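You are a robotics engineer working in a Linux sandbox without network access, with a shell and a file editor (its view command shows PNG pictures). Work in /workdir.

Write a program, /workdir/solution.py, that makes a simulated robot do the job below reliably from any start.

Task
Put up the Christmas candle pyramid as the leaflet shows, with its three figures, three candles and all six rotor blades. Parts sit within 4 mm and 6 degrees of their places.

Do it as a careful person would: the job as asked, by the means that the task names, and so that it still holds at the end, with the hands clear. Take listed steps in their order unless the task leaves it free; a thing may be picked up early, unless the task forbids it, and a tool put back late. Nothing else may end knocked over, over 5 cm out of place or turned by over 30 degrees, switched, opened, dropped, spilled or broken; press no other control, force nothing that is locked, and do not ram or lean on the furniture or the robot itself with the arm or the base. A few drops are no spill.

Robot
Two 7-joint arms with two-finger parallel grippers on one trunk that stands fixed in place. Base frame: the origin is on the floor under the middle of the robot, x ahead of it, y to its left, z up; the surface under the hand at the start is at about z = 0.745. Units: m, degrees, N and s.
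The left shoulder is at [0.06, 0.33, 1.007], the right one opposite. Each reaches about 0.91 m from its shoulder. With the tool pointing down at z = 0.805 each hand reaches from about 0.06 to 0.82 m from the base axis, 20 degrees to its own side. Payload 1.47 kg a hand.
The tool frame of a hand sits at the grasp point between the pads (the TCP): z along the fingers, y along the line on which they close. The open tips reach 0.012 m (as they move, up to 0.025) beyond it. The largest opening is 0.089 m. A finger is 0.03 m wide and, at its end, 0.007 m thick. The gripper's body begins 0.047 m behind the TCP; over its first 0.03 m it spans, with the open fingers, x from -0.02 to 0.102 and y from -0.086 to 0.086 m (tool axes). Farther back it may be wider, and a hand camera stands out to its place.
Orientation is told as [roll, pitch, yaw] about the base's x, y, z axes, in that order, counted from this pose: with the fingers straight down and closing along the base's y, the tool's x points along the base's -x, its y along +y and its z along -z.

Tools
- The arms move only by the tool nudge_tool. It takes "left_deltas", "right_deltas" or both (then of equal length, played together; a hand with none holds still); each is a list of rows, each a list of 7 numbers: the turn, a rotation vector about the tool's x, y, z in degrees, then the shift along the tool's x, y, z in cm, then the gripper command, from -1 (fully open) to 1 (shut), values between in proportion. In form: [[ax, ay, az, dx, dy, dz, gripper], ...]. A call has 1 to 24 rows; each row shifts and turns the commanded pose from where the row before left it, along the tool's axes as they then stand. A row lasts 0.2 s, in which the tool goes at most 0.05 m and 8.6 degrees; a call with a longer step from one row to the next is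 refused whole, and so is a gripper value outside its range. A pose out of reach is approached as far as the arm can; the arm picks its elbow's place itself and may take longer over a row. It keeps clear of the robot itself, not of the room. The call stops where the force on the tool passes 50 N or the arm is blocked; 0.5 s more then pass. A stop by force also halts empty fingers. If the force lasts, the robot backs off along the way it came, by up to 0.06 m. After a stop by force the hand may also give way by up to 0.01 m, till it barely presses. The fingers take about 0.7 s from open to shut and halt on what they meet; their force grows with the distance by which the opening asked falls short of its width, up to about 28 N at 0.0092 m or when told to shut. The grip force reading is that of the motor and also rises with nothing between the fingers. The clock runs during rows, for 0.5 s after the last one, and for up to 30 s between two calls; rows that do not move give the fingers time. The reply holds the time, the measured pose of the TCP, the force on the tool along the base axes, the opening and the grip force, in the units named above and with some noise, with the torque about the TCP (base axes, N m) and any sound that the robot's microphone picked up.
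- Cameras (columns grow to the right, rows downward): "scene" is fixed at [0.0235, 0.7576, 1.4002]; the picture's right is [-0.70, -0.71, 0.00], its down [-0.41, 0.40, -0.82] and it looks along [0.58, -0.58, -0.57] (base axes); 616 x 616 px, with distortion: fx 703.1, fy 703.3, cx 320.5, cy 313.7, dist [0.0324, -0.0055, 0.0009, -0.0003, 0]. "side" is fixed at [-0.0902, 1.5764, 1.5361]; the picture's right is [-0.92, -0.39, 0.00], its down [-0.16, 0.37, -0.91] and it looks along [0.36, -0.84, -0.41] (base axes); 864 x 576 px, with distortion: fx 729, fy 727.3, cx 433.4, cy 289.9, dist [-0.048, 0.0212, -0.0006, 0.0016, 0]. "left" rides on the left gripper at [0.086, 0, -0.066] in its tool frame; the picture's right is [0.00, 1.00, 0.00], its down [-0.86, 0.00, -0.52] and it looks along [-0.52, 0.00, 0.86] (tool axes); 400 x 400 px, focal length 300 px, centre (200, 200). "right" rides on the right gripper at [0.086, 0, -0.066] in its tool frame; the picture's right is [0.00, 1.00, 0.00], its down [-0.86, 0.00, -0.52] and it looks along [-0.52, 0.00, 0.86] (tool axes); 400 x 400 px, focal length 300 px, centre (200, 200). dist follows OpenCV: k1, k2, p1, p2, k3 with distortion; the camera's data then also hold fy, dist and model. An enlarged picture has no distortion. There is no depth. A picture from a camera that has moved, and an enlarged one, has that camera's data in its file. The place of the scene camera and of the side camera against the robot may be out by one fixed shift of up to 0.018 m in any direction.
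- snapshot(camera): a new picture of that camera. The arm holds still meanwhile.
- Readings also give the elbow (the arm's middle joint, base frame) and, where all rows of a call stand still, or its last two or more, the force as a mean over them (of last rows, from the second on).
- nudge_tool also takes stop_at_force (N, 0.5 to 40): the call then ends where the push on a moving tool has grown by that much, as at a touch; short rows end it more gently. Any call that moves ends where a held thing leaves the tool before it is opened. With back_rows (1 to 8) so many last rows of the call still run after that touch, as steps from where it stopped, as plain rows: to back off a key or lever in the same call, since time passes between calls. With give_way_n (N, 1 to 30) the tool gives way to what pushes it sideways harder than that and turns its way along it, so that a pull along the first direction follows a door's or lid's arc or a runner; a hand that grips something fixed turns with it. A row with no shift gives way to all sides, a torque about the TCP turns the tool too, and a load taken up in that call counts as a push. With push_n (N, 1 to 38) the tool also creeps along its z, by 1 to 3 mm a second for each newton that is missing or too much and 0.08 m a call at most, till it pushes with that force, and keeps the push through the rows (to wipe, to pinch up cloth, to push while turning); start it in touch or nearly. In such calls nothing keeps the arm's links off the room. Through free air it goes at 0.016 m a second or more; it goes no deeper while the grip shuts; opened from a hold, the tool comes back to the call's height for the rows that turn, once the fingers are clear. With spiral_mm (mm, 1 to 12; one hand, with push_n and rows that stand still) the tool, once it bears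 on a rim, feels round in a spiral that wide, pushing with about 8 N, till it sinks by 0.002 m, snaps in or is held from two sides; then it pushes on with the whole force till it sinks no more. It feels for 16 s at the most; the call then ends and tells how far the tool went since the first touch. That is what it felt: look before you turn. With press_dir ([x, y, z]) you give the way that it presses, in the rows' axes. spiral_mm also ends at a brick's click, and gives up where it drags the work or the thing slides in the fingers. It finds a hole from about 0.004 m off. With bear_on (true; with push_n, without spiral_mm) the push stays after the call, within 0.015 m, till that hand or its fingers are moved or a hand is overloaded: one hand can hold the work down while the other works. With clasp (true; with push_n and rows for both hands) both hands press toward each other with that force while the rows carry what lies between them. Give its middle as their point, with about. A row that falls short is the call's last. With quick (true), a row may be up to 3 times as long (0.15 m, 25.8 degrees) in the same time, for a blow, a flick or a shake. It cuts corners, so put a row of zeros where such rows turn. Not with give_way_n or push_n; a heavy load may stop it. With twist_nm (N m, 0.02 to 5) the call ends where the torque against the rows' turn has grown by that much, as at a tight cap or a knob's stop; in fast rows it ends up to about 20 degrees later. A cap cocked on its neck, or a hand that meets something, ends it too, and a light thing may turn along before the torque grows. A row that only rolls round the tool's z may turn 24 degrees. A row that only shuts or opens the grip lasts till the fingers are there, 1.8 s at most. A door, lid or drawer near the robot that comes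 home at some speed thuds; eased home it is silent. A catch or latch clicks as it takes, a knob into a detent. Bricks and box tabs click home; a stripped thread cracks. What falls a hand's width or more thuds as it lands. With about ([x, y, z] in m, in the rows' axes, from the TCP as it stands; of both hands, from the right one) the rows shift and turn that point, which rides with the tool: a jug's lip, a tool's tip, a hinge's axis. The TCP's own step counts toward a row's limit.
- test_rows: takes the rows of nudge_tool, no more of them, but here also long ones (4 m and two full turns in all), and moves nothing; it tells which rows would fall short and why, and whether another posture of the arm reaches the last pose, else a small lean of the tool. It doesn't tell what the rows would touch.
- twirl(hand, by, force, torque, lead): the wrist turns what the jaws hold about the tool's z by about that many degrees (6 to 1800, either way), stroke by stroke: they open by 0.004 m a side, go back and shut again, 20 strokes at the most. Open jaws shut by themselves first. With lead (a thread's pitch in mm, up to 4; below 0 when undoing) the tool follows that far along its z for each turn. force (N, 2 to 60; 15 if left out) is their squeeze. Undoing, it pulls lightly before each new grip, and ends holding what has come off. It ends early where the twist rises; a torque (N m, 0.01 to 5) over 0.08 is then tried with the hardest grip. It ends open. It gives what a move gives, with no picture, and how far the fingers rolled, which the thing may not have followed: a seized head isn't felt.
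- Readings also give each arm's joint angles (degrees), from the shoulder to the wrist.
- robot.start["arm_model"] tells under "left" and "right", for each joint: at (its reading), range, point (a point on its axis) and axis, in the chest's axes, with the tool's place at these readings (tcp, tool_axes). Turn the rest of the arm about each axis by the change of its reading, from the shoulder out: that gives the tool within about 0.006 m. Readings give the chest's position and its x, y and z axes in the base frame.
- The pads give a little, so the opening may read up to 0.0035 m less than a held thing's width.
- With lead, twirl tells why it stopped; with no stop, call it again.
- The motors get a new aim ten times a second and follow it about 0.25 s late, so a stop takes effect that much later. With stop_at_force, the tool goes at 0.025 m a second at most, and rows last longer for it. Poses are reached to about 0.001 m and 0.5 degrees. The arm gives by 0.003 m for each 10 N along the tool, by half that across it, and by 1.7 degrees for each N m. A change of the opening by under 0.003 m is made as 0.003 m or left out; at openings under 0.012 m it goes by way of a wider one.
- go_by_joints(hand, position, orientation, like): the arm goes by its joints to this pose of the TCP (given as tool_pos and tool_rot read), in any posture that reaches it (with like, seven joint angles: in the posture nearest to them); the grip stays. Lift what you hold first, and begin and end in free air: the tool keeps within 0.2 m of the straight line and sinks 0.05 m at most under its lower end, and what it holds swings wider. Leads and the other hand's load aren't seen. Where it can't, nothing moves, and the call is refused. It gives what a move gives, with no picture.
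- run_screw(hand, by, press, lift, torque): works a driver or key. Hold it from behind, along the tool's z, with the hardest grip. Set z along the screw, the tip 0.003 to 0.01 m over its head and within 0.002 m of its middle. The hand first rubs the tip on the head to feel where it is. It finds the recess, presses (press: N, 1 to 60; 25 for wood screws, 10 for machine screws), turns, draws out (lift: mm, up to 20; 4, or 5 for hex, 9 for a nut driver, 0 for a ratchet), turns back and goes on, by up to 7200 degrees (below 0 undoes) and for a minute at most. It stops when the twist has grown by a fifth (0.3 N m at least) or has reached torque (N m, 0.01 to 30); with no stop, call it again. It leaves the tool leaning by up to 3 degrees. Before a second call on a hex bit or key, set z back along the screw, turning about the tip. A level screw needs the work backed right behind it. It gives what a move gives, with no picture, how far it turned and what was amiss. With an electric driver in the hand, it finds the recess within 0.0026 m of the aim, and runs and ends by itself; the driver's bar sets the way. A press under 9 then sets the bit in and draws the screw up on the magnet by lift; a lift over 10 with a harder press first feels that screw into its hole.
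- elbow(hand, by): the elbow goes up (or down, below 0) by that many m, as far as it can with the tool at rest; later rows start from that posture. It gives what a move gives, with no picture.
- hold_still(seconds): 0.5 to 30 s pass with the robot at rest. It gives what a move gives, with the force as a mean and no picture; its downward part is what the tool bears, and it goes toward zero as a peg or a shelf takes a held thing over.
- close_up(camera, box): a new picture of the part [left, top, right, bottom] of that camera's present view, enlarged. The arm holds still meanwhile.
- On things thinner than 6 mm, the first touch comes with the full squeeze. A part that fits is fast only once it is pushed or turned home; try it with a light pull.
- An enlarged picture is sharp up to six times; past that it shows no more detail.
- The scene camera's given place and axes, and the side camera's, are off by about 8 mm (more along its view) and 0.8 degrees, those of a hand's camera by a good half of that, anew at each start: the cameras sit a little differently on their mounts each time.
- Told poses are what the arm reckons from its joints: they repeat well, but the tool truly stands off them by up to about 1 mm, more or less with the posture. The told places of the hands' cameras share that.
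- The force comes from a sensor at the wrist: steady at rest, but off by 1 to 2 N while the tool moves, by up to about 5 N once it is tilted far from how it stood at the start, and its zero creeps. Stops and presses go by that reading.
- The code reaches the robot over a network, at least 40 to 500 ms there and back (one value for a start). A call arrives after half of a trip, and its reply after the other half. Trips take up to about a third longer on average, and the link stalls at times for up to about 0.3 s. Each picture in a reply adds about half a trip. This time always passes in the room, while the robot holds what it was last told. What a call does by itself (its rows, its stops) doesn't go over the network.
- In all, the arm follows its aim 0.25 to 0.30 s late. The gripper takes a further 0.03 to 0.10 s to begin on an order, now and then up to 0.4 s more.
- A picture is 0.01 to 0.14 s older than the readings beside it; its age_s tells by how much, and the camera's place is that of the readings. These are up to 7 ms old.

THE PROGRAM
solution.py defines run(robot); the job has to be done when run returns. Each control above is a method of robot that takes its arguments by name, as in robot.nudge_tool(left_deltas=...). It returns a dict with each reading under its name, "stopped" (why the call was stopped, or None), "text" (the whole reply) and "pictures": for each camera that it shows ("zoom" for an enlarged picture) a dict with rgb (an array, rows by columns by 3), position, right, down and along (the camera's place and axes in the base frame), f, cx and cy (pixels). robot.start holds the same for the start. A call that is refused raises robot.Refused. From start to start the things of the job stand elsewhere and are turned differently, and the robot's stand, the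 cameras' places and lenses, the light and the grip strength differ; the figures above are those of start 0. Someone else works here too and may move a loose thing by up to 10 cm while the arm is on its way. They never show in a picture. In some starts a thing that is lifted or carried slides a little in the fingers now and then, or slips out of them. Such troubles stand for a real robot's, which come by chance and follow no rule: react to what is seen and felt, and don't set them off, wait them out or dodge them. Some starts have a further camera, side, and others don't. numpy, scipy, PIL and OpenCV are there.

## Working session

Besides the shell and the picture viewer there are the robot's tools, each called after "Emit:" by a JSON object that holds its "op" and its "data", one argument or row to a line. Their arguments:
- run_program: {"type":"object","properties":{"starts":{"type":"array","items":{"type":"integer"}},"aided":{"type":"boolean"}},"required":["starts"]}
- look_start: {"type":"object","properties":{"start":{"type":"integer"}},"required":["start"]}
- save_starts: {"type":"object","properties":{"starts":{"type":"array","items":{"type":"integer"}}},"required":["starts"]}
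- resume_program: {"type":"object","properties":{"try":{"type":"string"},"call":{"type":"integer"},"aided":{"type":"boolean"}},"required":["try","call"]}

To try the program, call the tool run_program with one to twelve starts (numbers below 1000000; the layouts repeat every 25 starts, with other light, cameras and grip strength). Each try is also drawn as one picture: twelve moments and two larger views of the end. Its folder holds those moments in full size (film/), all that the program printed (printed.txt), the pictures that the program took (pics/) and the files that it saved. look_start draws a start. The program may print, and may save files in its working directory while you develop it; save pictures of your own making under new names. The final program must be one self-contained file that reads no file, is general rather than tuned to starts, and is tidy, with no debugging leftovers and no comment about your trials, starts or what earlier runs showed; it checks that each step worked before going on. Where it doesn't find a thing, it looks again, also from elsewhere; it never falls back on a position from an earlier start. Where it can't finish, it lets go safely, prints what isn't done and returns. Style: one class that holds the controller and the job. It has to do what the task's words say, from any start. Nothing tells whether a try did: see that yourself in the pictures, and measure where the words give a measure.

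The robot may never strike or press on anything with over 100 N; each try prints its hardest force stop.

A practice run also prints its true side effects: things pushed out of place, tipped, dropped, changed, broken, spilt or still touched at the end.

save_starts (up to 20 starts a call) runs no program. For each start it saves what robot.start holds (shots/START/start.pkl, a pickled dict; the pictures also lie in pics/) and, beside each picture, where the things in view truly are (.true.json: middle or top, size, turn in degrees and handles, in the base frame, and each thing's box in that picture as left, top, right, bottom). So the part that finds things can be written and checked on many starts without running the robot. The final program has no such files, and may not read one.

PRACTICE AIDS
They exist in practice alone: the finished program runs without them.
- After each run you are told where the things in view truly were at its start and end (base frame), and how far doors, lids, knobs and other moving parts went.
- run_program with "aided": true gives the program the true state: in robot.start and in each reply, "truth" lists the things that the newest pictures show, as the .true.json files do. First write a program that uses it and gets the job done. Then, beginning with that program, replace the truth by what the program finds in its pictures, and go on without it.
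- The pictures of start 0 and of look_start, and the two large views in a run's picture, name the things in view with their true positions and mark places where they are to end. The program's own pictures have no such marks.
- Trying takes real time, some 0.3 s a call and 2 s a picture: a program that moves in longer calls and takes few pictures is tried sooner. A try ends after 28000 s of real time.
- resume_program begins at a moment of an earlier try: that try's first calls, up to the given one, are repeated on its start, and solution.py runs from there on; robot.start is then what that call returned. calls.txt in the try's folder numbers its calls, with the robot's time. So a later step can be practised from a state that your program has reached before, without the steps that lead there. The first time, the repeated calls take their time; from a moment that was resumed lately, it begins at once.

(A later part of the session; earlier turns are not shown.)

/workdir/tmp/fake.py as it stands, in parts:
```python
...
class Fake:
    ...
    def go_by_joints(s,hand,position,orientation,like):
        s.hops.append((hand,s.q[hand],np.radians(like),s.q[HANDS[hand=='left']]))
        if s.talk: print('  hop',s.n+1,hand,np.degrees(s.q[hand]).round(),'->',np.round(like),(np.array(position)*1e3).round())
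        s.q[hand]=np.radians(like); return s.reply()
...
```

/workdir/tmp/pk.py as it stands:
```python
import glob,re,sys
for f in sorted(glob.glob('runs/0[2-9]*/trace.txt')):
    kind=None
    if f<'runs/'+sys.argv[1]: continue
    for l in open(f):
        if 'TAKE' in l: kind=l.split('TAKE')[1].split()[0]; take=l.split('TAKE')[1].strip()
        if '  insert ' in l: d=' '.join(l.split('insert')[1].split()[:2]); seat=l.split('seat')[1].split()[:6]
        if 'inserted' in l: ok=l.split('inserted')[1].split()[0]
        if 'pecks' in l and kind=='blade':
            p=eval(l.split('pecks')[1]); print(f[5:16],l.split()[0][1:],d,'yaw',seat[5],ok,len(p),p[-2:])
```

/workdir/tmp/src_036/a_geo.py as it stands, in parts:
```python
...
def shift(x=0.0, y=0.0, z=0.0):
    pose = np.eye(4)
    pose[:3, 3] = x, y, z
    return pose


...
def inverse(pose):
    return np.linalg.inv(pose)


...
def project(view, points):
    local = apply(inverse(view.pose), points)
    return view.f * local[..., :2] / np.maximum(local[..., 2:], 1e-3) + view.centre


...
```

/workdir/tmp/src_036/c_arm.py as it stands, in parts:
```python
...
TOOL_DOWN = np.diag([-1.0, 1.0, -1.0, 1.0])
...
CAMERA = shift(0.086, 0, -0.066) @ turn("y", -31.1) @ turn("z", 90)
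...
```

View /workdir/tmp/a.png

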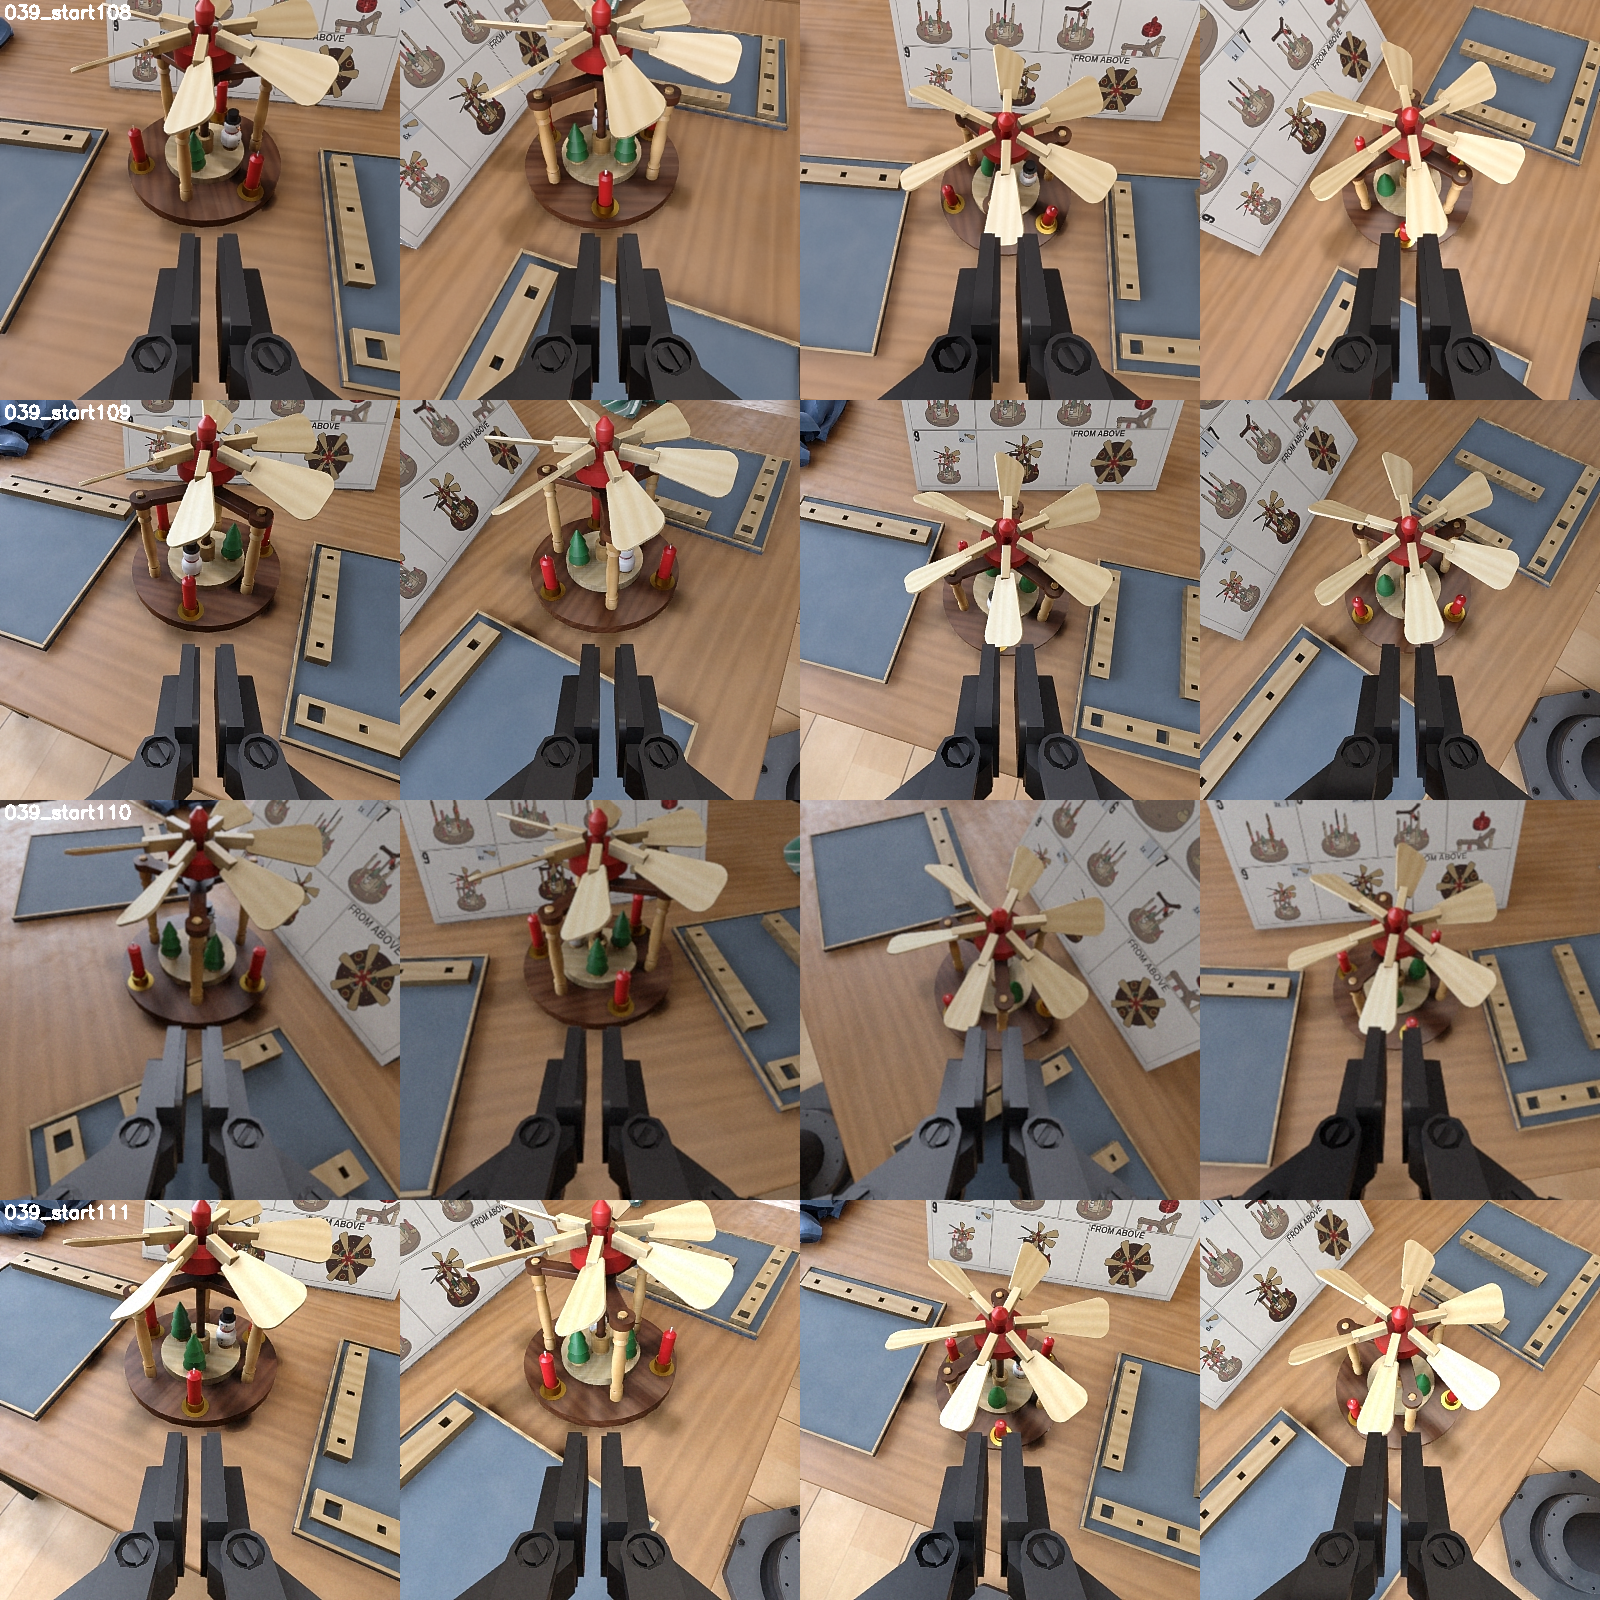

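```bash
cd /workdir; ls runs/039_start108/pics/*.png | sed 's/.*\///' | awk -F_ '$1>700' | sort -n | tr '\n' ' '; cat > tmp/sheet.py <<'E'
import sys,glob,cv2,numpy as np
r,a,b,cols,size=sys.argv[1],*map(int,sys.argv[2:6])
fs=sorted(glob.glob(f'/workdir/runs/{r}/pics/*.png'),key=lambda f:int(f.split('/')[-1].split('_')[0]))
fs=[f for f in fs if a<=int(f.split('/')[-1].split('_')[0])<=b]
ims=[cv2.putText(cv2.resize(cv2.imread(f),(size,size),interpolation=cv2.INTER_AREA),f.split('/')[-1][:-4],(3,14),0,0.45,(0,255,255),1) for f in fs]
ims+=[ims[0]*0]*(-len(ims)%cols)
cv2.imwrite('/workdir/tmp/a.png',np.vstack([np.hstack(ims[i:i+cols]) for i in range(0,len(ims),cols)])); print(len(fs))
E
python3 tmp/sheet.py 039_start108 640 1000 10 190
```

```text
710_left.png 711_zoom.png 715_zoom.png 717_zoom.png 725_zoom.png 734_right.png 736_zoom.png 749_right.png 750_zoom.png 752_zoom.png 754_zoom.png 762_zoom.png 769_right.png 771_zoom.png 784_right.png 785_zoom.png 787_zoom.png 789_zoom.png 797_zoom.png 805_right.png 808_zoom.png 818_right.png 819_zoom.png 824_zoom.png 829_zoom.png 831_zoom.png 839_zoom.png 846_right.png 848_zoom.png 862_right.png 863_zoom.png 868_zoom.png 873_zoom.png 875_zoom.png 884_zoom.png 891_right.png 896_right.png 902_right.png 909_right.png 918_right.png 921_right.png 924_right.png 931_right.png 937_right.png 943_right.png 948_right.png 954_right.png 957_zoom.png 971_right.png 972_zoom.png 977_zoom.png 982_zoom.png 984_zoom.png 991_zoom.png 1000_right.png 1008_right.png 1024_left.png 1027_left.png 1030_left.png 1033_left.png 1037_zoom.png 1044_left.png 1052_left.png 1067_left.png 1070_left.png 1073_left.png 1082_left.png 1084_zoom.png 1089_left.png 1097_left.png 1113_left.png 1116_left.png 1119_left.png 1126_left.png 1128_zoom.png 1136_left.png 1144_left.png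 1161_right.png 1164_right.png 1167_right.png 1175_right.png 1183_right.png 1197_right.png 1200_right.png 1203_right.png 1210_right.png 1218_right.png 1235_left.png 1238_left.png 1241_left.png 1247_left.png 1249_zoom.png 1254_left.png 1262_left.png 1270_left.png 1272_zoom.png 1294_left.png 1296_zoom.png 1316_left.png 1319_left.png 1322_left.png 1328_left.png 1330_zoom.png 1333_left.png 1335_zoom.png 1358_left.png 1360_zoom.png 1372_left.png 1373_zoom.png 1375_zoom.png 1377_zoom.png 1385_zoom.png 1390_left.png 1397_left.png 1403_left.png 1408_left.png 65
```

View /workdir/tmp/a.png

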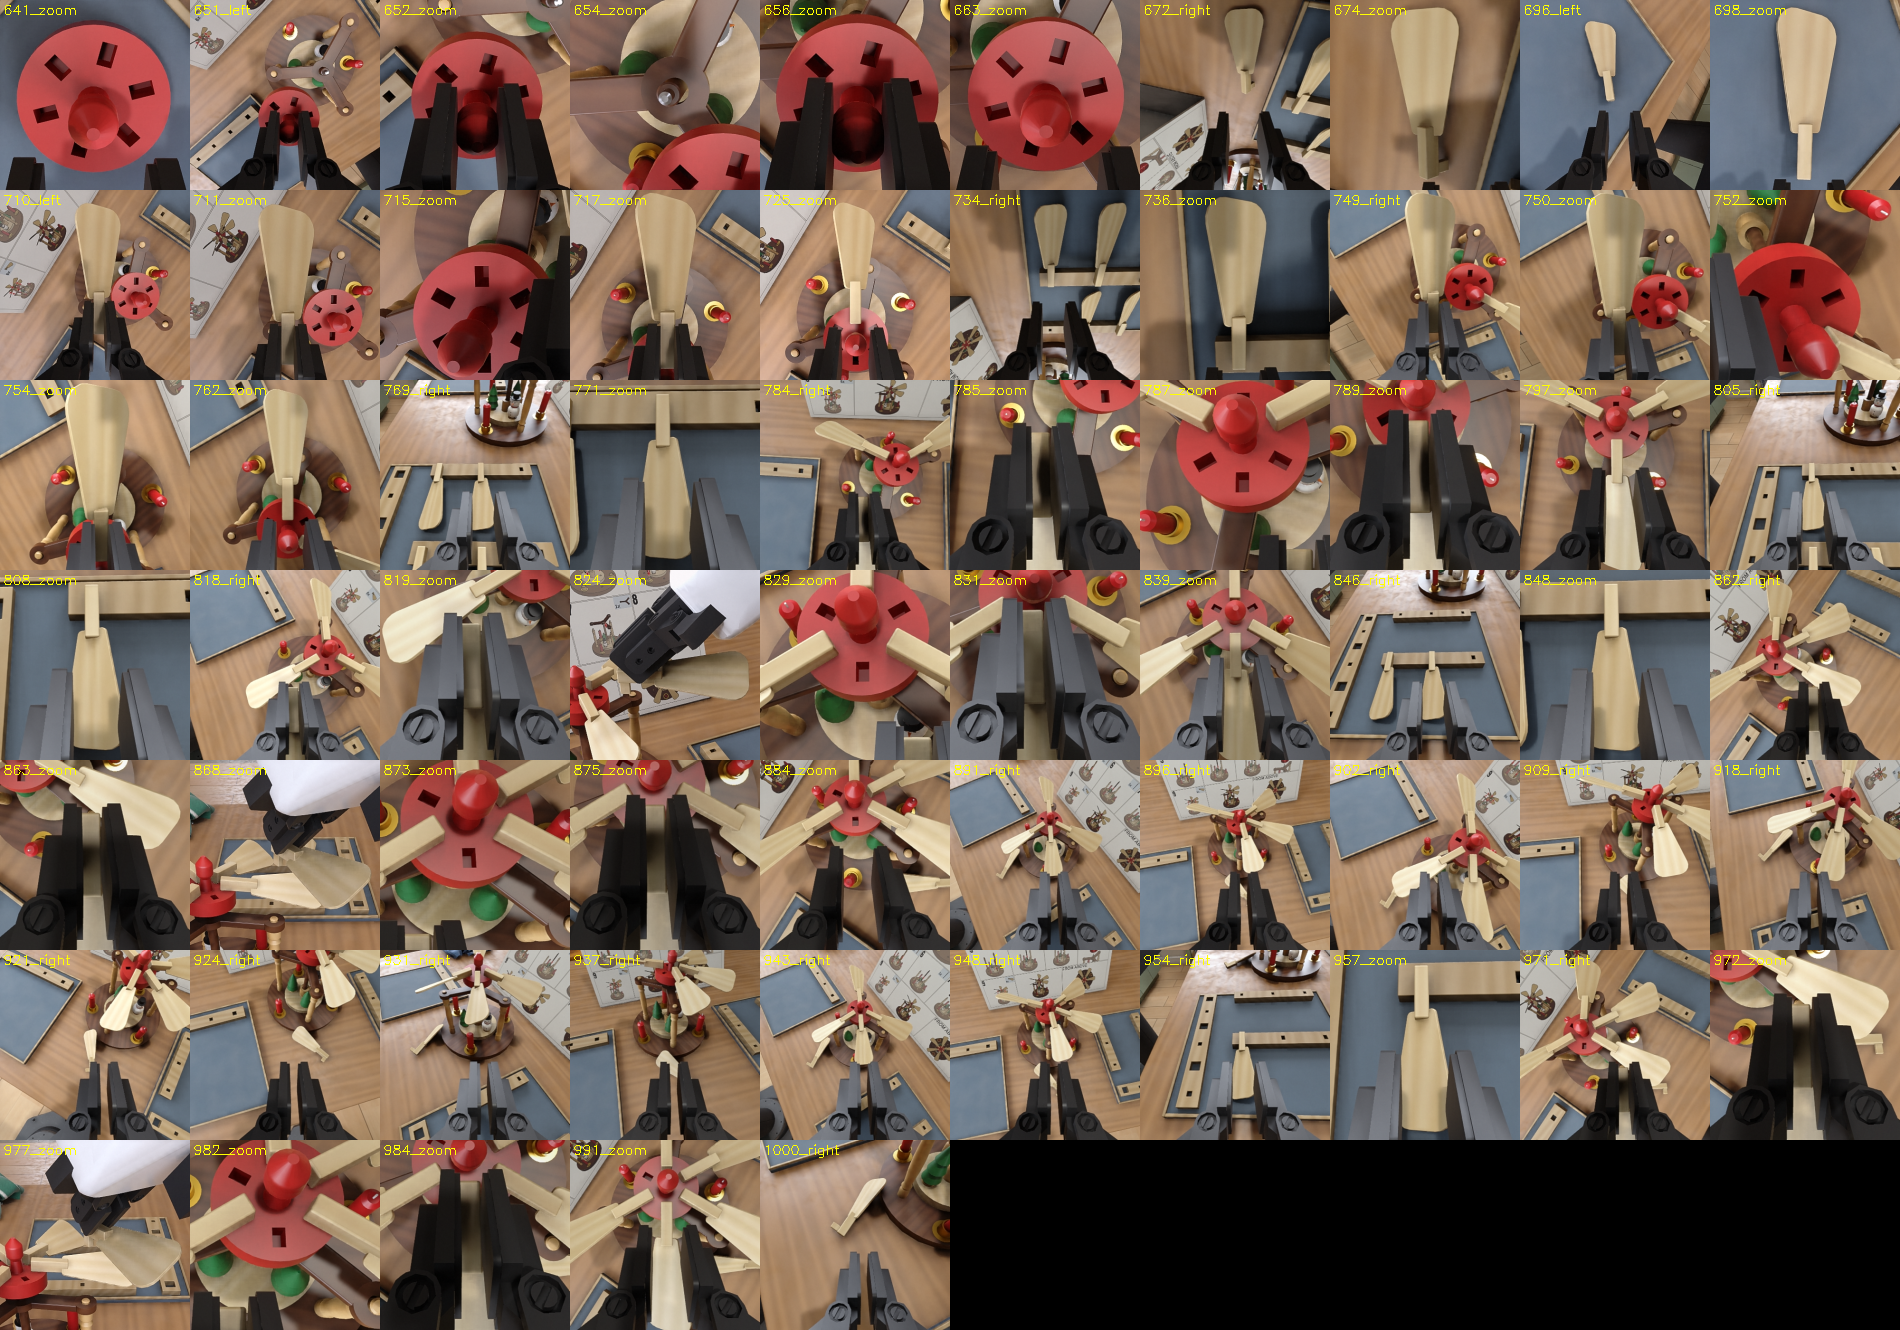

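```bash
cd /workdir; python3 tmp/sheet.py 039_start108 1000 1400 10 190; cp tmp/a.png tmp/b.png; python3 tmp/sheet.py 039_start108 862 884 3 520; ls runs/039_start108/pics/*.json | wc -l; sed -n 800,835p runs/039_start108/calls.txt | tr '\n' ';'
```

```text
60
6
251
800 1241.5 s go_by_joints;801 1243.5 s go_by_joints;802 1245.5 s go_by_joints;803 1248.2 s go_by_joints;804 1249.1 s go_by_joints;805 1249.2 s snapshot;806 1254.1 s close_up;807 1255.2 s nudge_tool;808 1258.8 s go_by_joints;809 1260.5 s go_by_joints;810 1262.1 s go_by_joints;811 1262.2 s close_up;812 1264.8 s go_by_joints;813 1266.5 s go_by_joints;814 1268.1 s go_by_joints;815 1271.5 s nudge_tool;816 1271.6 s close_up;817 1273.5 s nudge_tool;818 1273.6 s close_up;819 1275.7 s nudge_tool;820 1276.7 s nudge_tool;821 1277.6 s nudge_tool;822 1280.8 s nudge_tool;823 1283.4 s nudge_tool;824 1285.4 s nudge_tool;825 1288.9 s nudge_tool;826 1289.0 s close_up;827 1294.9 s nudge_tool;828 1296.2 s go_by_joints;829 1298.2 s go_by_joints;830 1300.0 s go_by_joints;831 1301.9 s go_by_joints;832 1303.8 s go_by_joints;833 1303.9 s snapshot;834 1305.9 s go_by_joints;835 1307.7 s go_by_joints;
```

View /workdir/tmp/a.png

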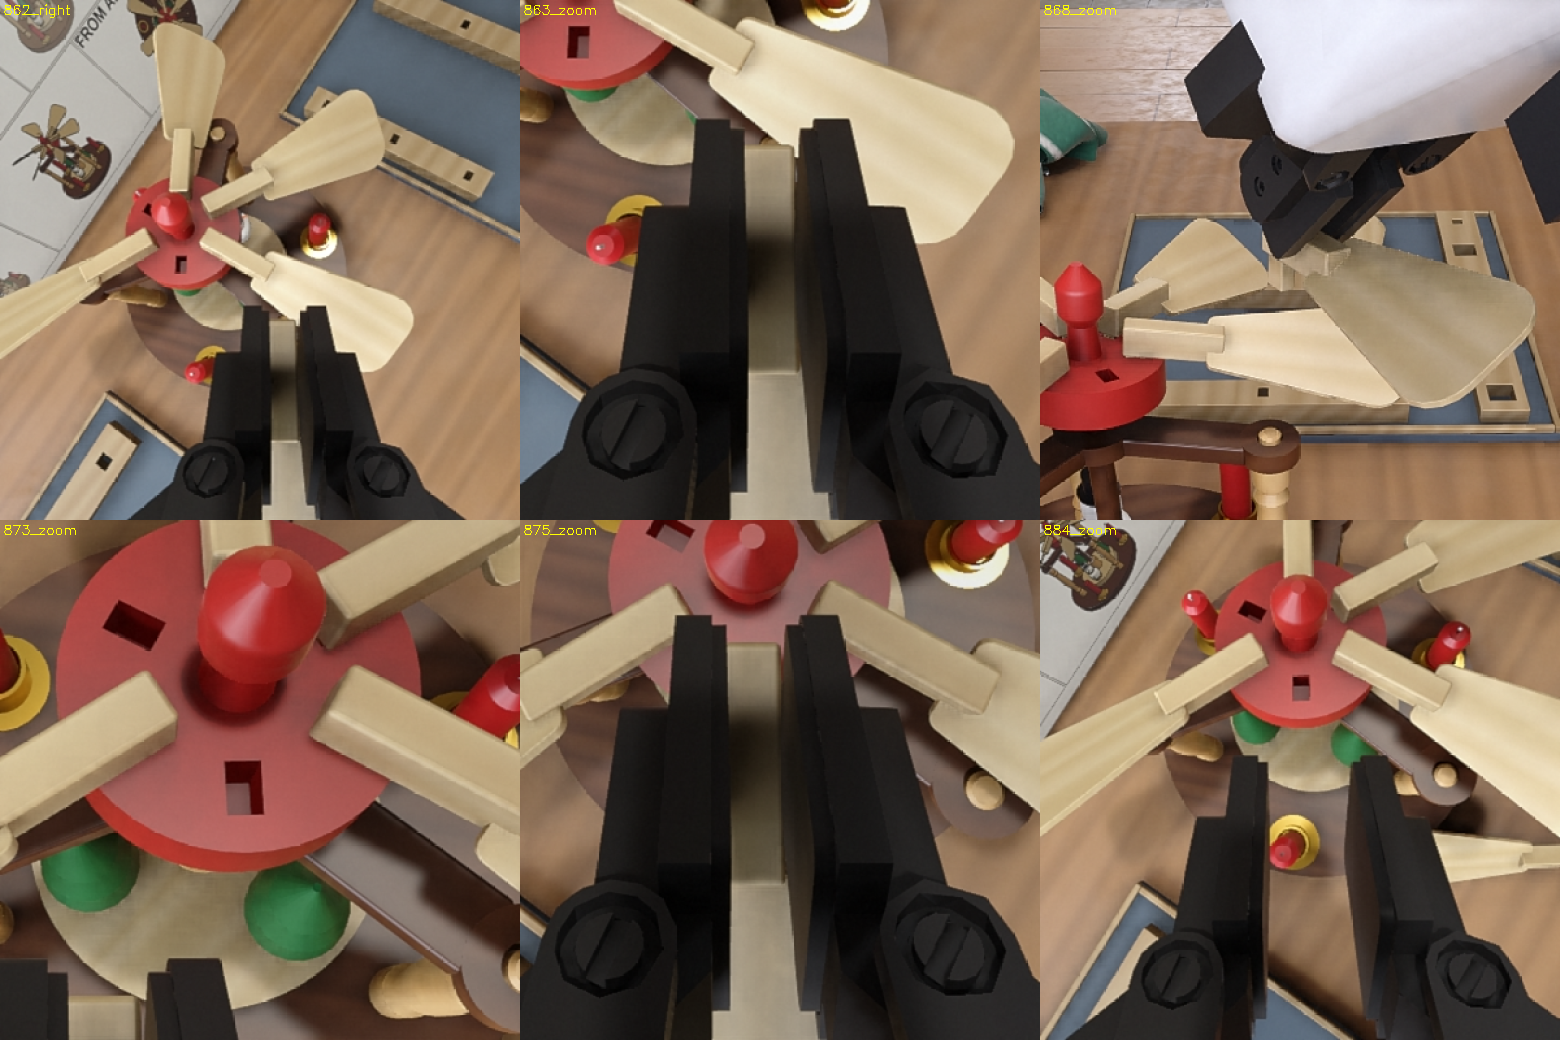

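View /workdir/tmp/b.png

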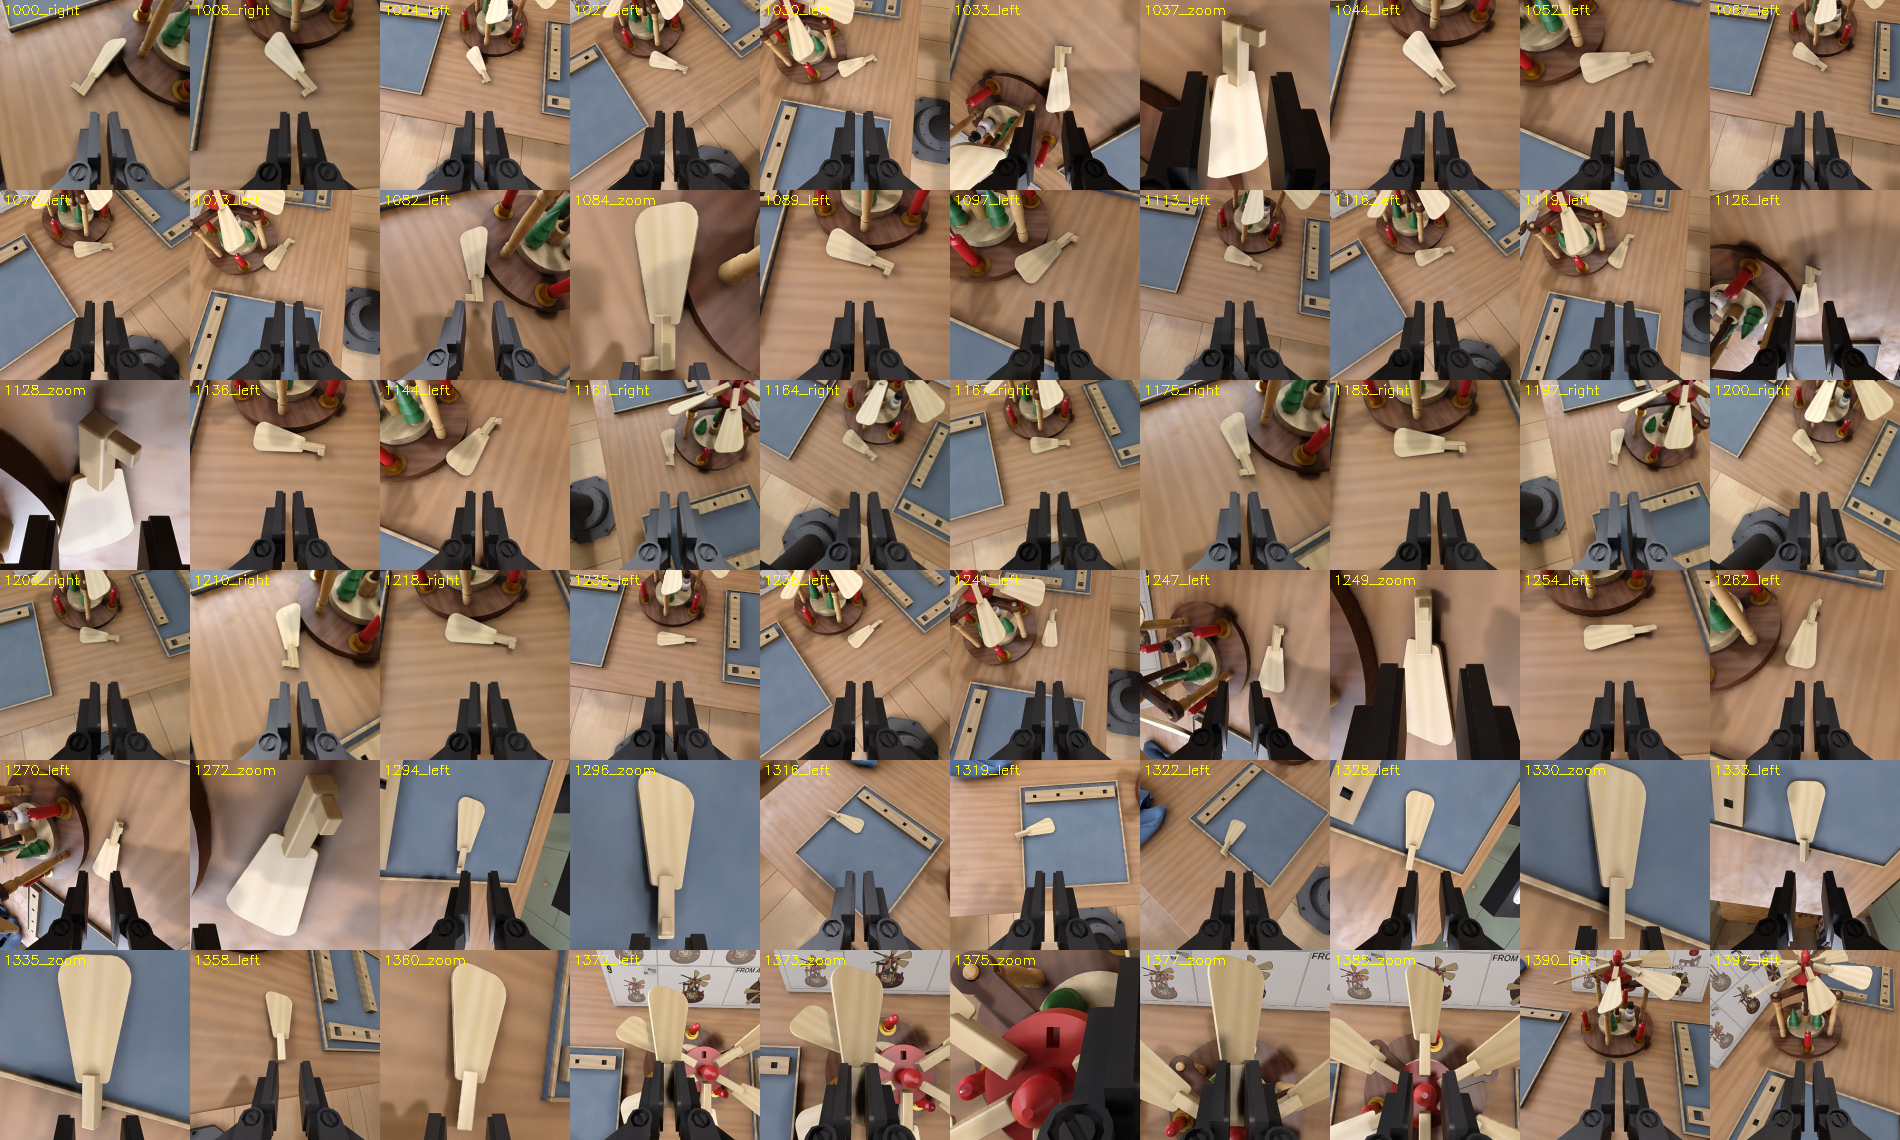

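```bash
cd /workdir; md5sum solution.py tmp/final_036.py; cat runs/039_start108/pics/875_zoom.json; echo; cat runs/039_start108/pics/884_zoom.json; echo; cat tmp/mk.py; cat tmp/m1.py; python3 tmp/pk.py 026 | python3 -c "
import sys,re,numpy as np
ok=[];bad=[]
for l in sys.stdin:
    p=eval(l[l.index('[['):]); (ok if 'True' in l else bad).append((p[-2][2],p[-1][2]))
ok=np.array(ok);bad=np.array(bad)
print('in: first',np.sort(ok[:,0])[-12:],'final',np.sort(ok[:,1])[-12:],len(ok)); print('miss',np.sort(bad.ravel())[:14])"
```

```text
ca4a71afbb13be9a08c71f4675e4a745  solution.py
ca4a71afbb13be9a08c71f4675e4a745  tmp/final_036.py
{"position": [0.665, -0.0452, 1.0616], "right": [-0.8416, -0.5286, -0.1104], "down": [-0.5065, 0.8437, -0.1777], "along": [0.187, -0.0936, -0.9779], "f": 594.5, "cx": 144.6, "cy": 4.0, "age_s": 0.013}
{"position": [0.6484, -0.0174, 1.0709], "right": [-0.8461, -0.5238, -0.0986], "down": [-0.5015, 0.845, -0.1858], "along": [0.1807, -0.1078, -0.9776], "f": 397.7, "cx": 182.8, "cy": 135.1, "age_s": 0.039}
import sys,glob,base64,zlib
src=''.join(open(f).read() for f in sorted(glob.glob('/workdir/src/*.py')))
if len(sys.argv)>1:
    ck=base64.b64encode(zlib.compress(open(sys.argv[2],'rb').read())).decode() if len(sys.argv)>2 else ''
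    src+=open('/workdir/tmp/dev.py').read()+f'RESUME = {ck!r}\n'+open(sys.argv[1]).read()
open('/workdir/solution.py','w').write(src); compile(src,'s','exec')
def main(b):
    b.run()
in: first [1.6 1.7 1.7 1.9 2.2 2.3 2.5 2.6 2.8 3.3 3.7 5.1] final [1.  1.3 1.3 1.4 1.6 1.9 1.9 2.1 2.1 2.6 2.9 4.7] 210
miss [6.8 7.2 7.4 7.4 7.7 7.9 8.3 8.3 8.9 8.9 9.3 9.3 9.4 9.9]
```

```bash
cd /workdir; cat runs/039_start108/pics/868_zoom.json; cat > tmp/probe.py <<'E'
def run(robot):
    s = robot.start
    print({k: v for k, v in s.items() if k.startswith('right_')}, s['stopped'])
    r = robot.snapshot(camera='right'); print('cam', r['pictures']['right']['position'], r['pictures']['right']['along'])
    print([(t.get('name'), t.get('middle')) for t in r.get('truth', []) if 'rotor' in str(t.get('name'))])
    robot.close_up(camera='right', box=[100, 120, 300, 320])
    cam = np.eye(4); cam[:3, 3] = CAM['position']; cam[:3, :3] = Rotation.from_matrix(np.transpose([CAM['right'], CAM['down'], CAM['along']])).as_matrix()
    tool = cam @ inverse(CAMERA)
    for down in (0, 0.05):
        t = shift(0, 0, -down) @ tool
        r = robot.go_by_joints(hand='left', position=t[:3, 3].tolist(), orientation=Rotation.from_matrix((t @ TOOL_DOWN)[:3, :3]).as_euler('xyz', degrees=True).tolist())
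        p = project(Record(pose=t @ CAMERA, f=300, centre=200), np.array(s['right_tool_pos'])) + [0, 8]
        robot.snapshot(camera='left')
        r = robot.close_up(camera='left', box=[int(p[0] - 45), int(p[1] - 45), int(p[0] + 45), int(p[1] + 45)])
    print(r.get('truth'))
E
(cat src/a_geo.py src/b_parts.py src/c_arm.py; echo; echo "CAM = $(cat runs/039_start108/pics/868_zoom.json)"; cat tmp/probe.py) > solution.py; python3 -c "compile(open('/workdir/solution.py').read(),'s','exec')"
```

```text
{"position": [0.6139, 0.251, 1.1107], "right": [-0.9999, 0.0173, -0.0002], "down": [0.0122, 0.698, -0.716], "along": [-0.0122, -0.7159, -0.6981], "f": 774.8, "cx": 196.1, "cy": 407.7, "age_s": 0.034}
```

Emit:
{"op": "resume_program", "data": {
  "try": "039_start108",
  "call": 823,
  "aided": true
}}

```text
start 108: the program ran to its end; ended at 1288 s after 8 calls; force stops 0; side effects: py blade3 is still touched; picture: runs/040_start108/film.png
truly, at the start (base frame, m): pyramid plinth middle [0.69, -0.048, 0.76], turned -158.0 degrees; turntable middle [0.603, 0.153, 0.768], turned -91.0 degrees; wooden snowman middle [0.474, -0.146, 0.756], turned 2.0 degrees; wooden fir middle [0.496, -0.346, 0.782], turned -90.0 degrees; wooden fir middle [0.498, -0.535, 0.756], turned 36.0 degrees; slim red candle middle [0.515, -0.187, 0.772], turned -59.0 degrees; turned pillar middle [0.696, 0.314, 0.815], turned -91.0 degrees; slim red candle middle [0.496, -0.305, 0.778], turned -90.0 degrees; turned pillar middle [0.695, 0.254, 0.815], turned -91.0 degrees; slim red candle middle [0.475, -0.431, 0.78], turned -13.0 degrees; turned pillar middle [0.695, 0.194, 0.815], turned -91.0 degrees; pyramid shaft middle [0.694, 0.134, 0.812], turned -91.0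 degrees; three-armed yoke middle [0.55, 0.273, 0.755], turned -91.0 degrees; rotor hub middle [0.507, 0.146, 0.774], turned -91.0 degrees; rotor blade middle [0.776, -0.389, 0.752], turned -78.0 degrees; rotor blade middle [0.698, -0.385, 0.767], turned -90.0 degrees
truly, at the end (base frame, m): pyramid plinth middle [0.69, -0.048, 0.76], turned -158.0 degrees; turntable middle [0.691, -0.048, 0.78], turned -102.0 degrees; wooden snowman middle [0.7, -0.079, 0.795], turned -37.0 degrees; wooden fir middle [0.712, -0.025, 0.796], turned 62.0 degrees; wooden fir middle [0.659, -0.042, 0.796], turned -34.0 degrees; slim red candle middle [0.661, 0.024, 0.79], turned 33.0 degrees; turned pillar middle [0.625, -0.039, 0.814], turned -113.0 degrees; slim red candle middle [0.643, -0.109, 0.79], turned -53.0 degrees; turned pillar middle [0.731, 0.003, 0.814], turned -113.0 degrees; slim red candle middle [0.767, -0.059, 0.79], turned 126.0 degrees; turned pillar middle [0.715, -0.11, 0.814], turned 171.0 degrees; pyramid shaft middle [0.69, -0.049, 0.839], turned -103.0 degrees; three-armed yoke middle [0.696, -0.064, 0.87], turned -158.0 degrees; rotor hub middle [0.688, -0.049, 0.914], turned 2.0 degrees; rotor blade middle [0.722, -0.103, 0.907], turned -58.0 degrees; rotor blade middle [0.718, 0.008, 0.91], turned 62.0 degrees
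3, 112.4], 'right_elbow': [0.241, -0.165, 1.1769]} None
cam [ 0.6668 -0.0401  1.0432] [ 0.1912 -0.0992 -0.9766]
[('rotor hub', None), ('rotor blade', None), ('rotor blade', None)]
[{'name': 'pyramid plinth', 'centre': [0.69, -0.048, 0.76], 'size': [0.19, 0.19, 0.031], 'yaw': -158.0, 'tilt': 0, 'foot_top_z': [0.745, 0.776]}, {'name': 'turntable', 'centre': [0.691, -0.048, 0.78], 'size': [0.096, 0.096, 0.034], 'yaw': -102.0, 'tilt': 0, 'foot_top_z': [0.763, 0.797]}, {'name': 'wooden snowman', 'centre': [0.7, -0.079, 0.795], 'size': [0.023, 0.023, 0.058], 'yaw': -37.0, 'tilt': 0, 'foot_top_z': [0.766, 0.824]}, {'name': 'wooden fir', 'centre': [0.712, -0.025, 0.796], 'size': [0.025, 0.025, 0.06], 'yaw': 62.0, 'tilt': 0, 'foot_top_z': [0.766, 0.826]}, {'name': 'wooden fir', 'centre': [0.659, -0.042, 0.796], 'size': [0.025, 0.025, 0.06], 'yaw': -34.0, 'tilt': 0, 'foot_top_z': [0.766, 0.826]}, {'name': 'slim red candle', 'centre': [0.661, 0.024, 0.79], 'size': [0.014, 0.014, 0.055], 'yaw': 33.0, 'tilt': 0, 'foot_top_z': [0.763, 0.818]}, {'name': 'turned pillar', 'centre': [0.625, -0.039, 0.814], 'size': [0.014, 0.014, 0.127], 'yaw': -113.0, 'tilt': 0, 'foot_top_z': [0.75, 0.877]}, {'name': 'slim red candle', 'centre': [0.643, -0.109, 0.79], 'size': [0.014, 0.014, 0.055], 'yaw': -53.0, 'tilt': 0, 'foot_top_z': [0.763, 0.818]}, {'name': 'turned pillar', 'centre': [0.731, 0.003, 0.814], 'size': [0.014, 0.014, 0.127], 'yaw': -113.0, 'tilt': 0, 'foot_top_z': [0.75, 0.877]}, {'name': 'slim red candle', 'centre': [0.767, -0.059, 0.79], 'size': [0.014, 0.014, 0.055], 'yaw': 126.0, 'tilt': 0, 'foot_top_z': [0.763, 0.818]}, {'name': 'turned pillar', 'centre': [0.715, -0.11, 0.814], 'size': [0.014, 0.014, 0.127], 'yaw': 171.0, 'tilt': 0, 'foot_top_z': [0.75, 0.877]}, {'name': 'pyramid shaft',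 'centre': [0.69, -0.049, 0.839], 'size': [0.01, 0.01, 0.123], 'yaw': -103.0, 'tilt': 0, 'foot_top_z': [0.777, 0.9]}, {'name': 'three-armed yoke', 'centre': [0.696, -0.064, 0.87], 'size': [0.136, 0.118, 0.008], 'yaw': -158.0, 'tilt': 0, 'foot_top_z': [0.866, 0.874]}, {'name': 'rotor hub', 'centre': [0.688, -0.049, 0.914], 'size': [0.056, 0.056, 0.047], 'yaw': 2.0, 'tilt': 7, 'foot_top_z': [0.887, 0.941]}, {'name': 'rotor blade', 'centre': [0.722, -0.104, 0.907], 'size': [0.101, 0.036, 0.028], 'yaw': -58.0, 'tilt': 6, 'foot_top_z': [0.89, 0.925]}, {'name': 'rotor blade', 'centre': [0.718, 0.008, 0.91], 'size': [0.101, 0.036, 0.028], 'yaw': 62.0, 'tilt': 5, 'foot_top_z': [0.894, 0.925]}]
```

```bash
cd /workdir; cp tmp/final_036.py solution.py; ls runs | tail -2; ls runs/040*/pics | tail -12
```

```text
039_start111
040_start108
883_right.json
883_right.png
884_zoom.json
884_zoom.png
886_left.json
886_left.png
887_zoom.json
887_zoom.png
889_left.json
889_left.png
890_zoom.json
890_zoom.png
```

```bash
cd /workdir; head -c 900 runs/040_start108/printed.txt; echo; python3 tmp/sheet.py 040_start108 883 890 3 560; python3 - <<'E'
import numpy as np
a=np.array([0.665,-0.0452,1.0616]); b=np.array([0.6668,-0.0401,1.0432]); print((b-a)*1e3)
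E
```

```text
{'right_tool_pos': [0.6658, -0.0174, 0.937], 'right_tool_rot': [-8.6, 41.6, 116.5], 'right_ft_force': [-1.3, 0.9, 8.4], 'right_moment': [0.08, -0.03, 0.08], 'right_finger_gap': 0.0089, 'right_gripper_force': 28.5, 'right_joint angles': [43.7, 45.2, -5.9, 65.2, -39.8, 74.3, 112.4], 'right_elbow': [0.241, -0.165, 1.1769]} None
cam [ 0.6668 -0.0401  1.0432] [ 0.1912 -0.0992 -0.9766]
[('rotor hub', None), ('rotor blade', None), ('rotor blade', None)]
[{'name': 'pyramid plinth', 'centre': [0.69, -0.048, 0.76], 'size': [0.19, 0.19, 0.031], 'yaw': -158.0, 'tilt': 0, 'foot_top_z': [0.745, 0.776]}, {'name': 'turntable', 'centre': [0.691, -0.048, 0.78], 'size': [0.096, 0.096, 0.034], 'yaw': -102.0, 'tilt': 0, 'foot_top_z': [0.763, 0.797]}, {'name': 'wooden snowman', 'centre': [0.7, -0.079, 0.795], 'size': [0.023, 0.023, 0.058], 'yaw': -37.0, 'tilt': 0, 'foot_top_z': [0.766, 0.824]}, {'name': 'wood
6
[  1.8   5.1 -18.4]
```

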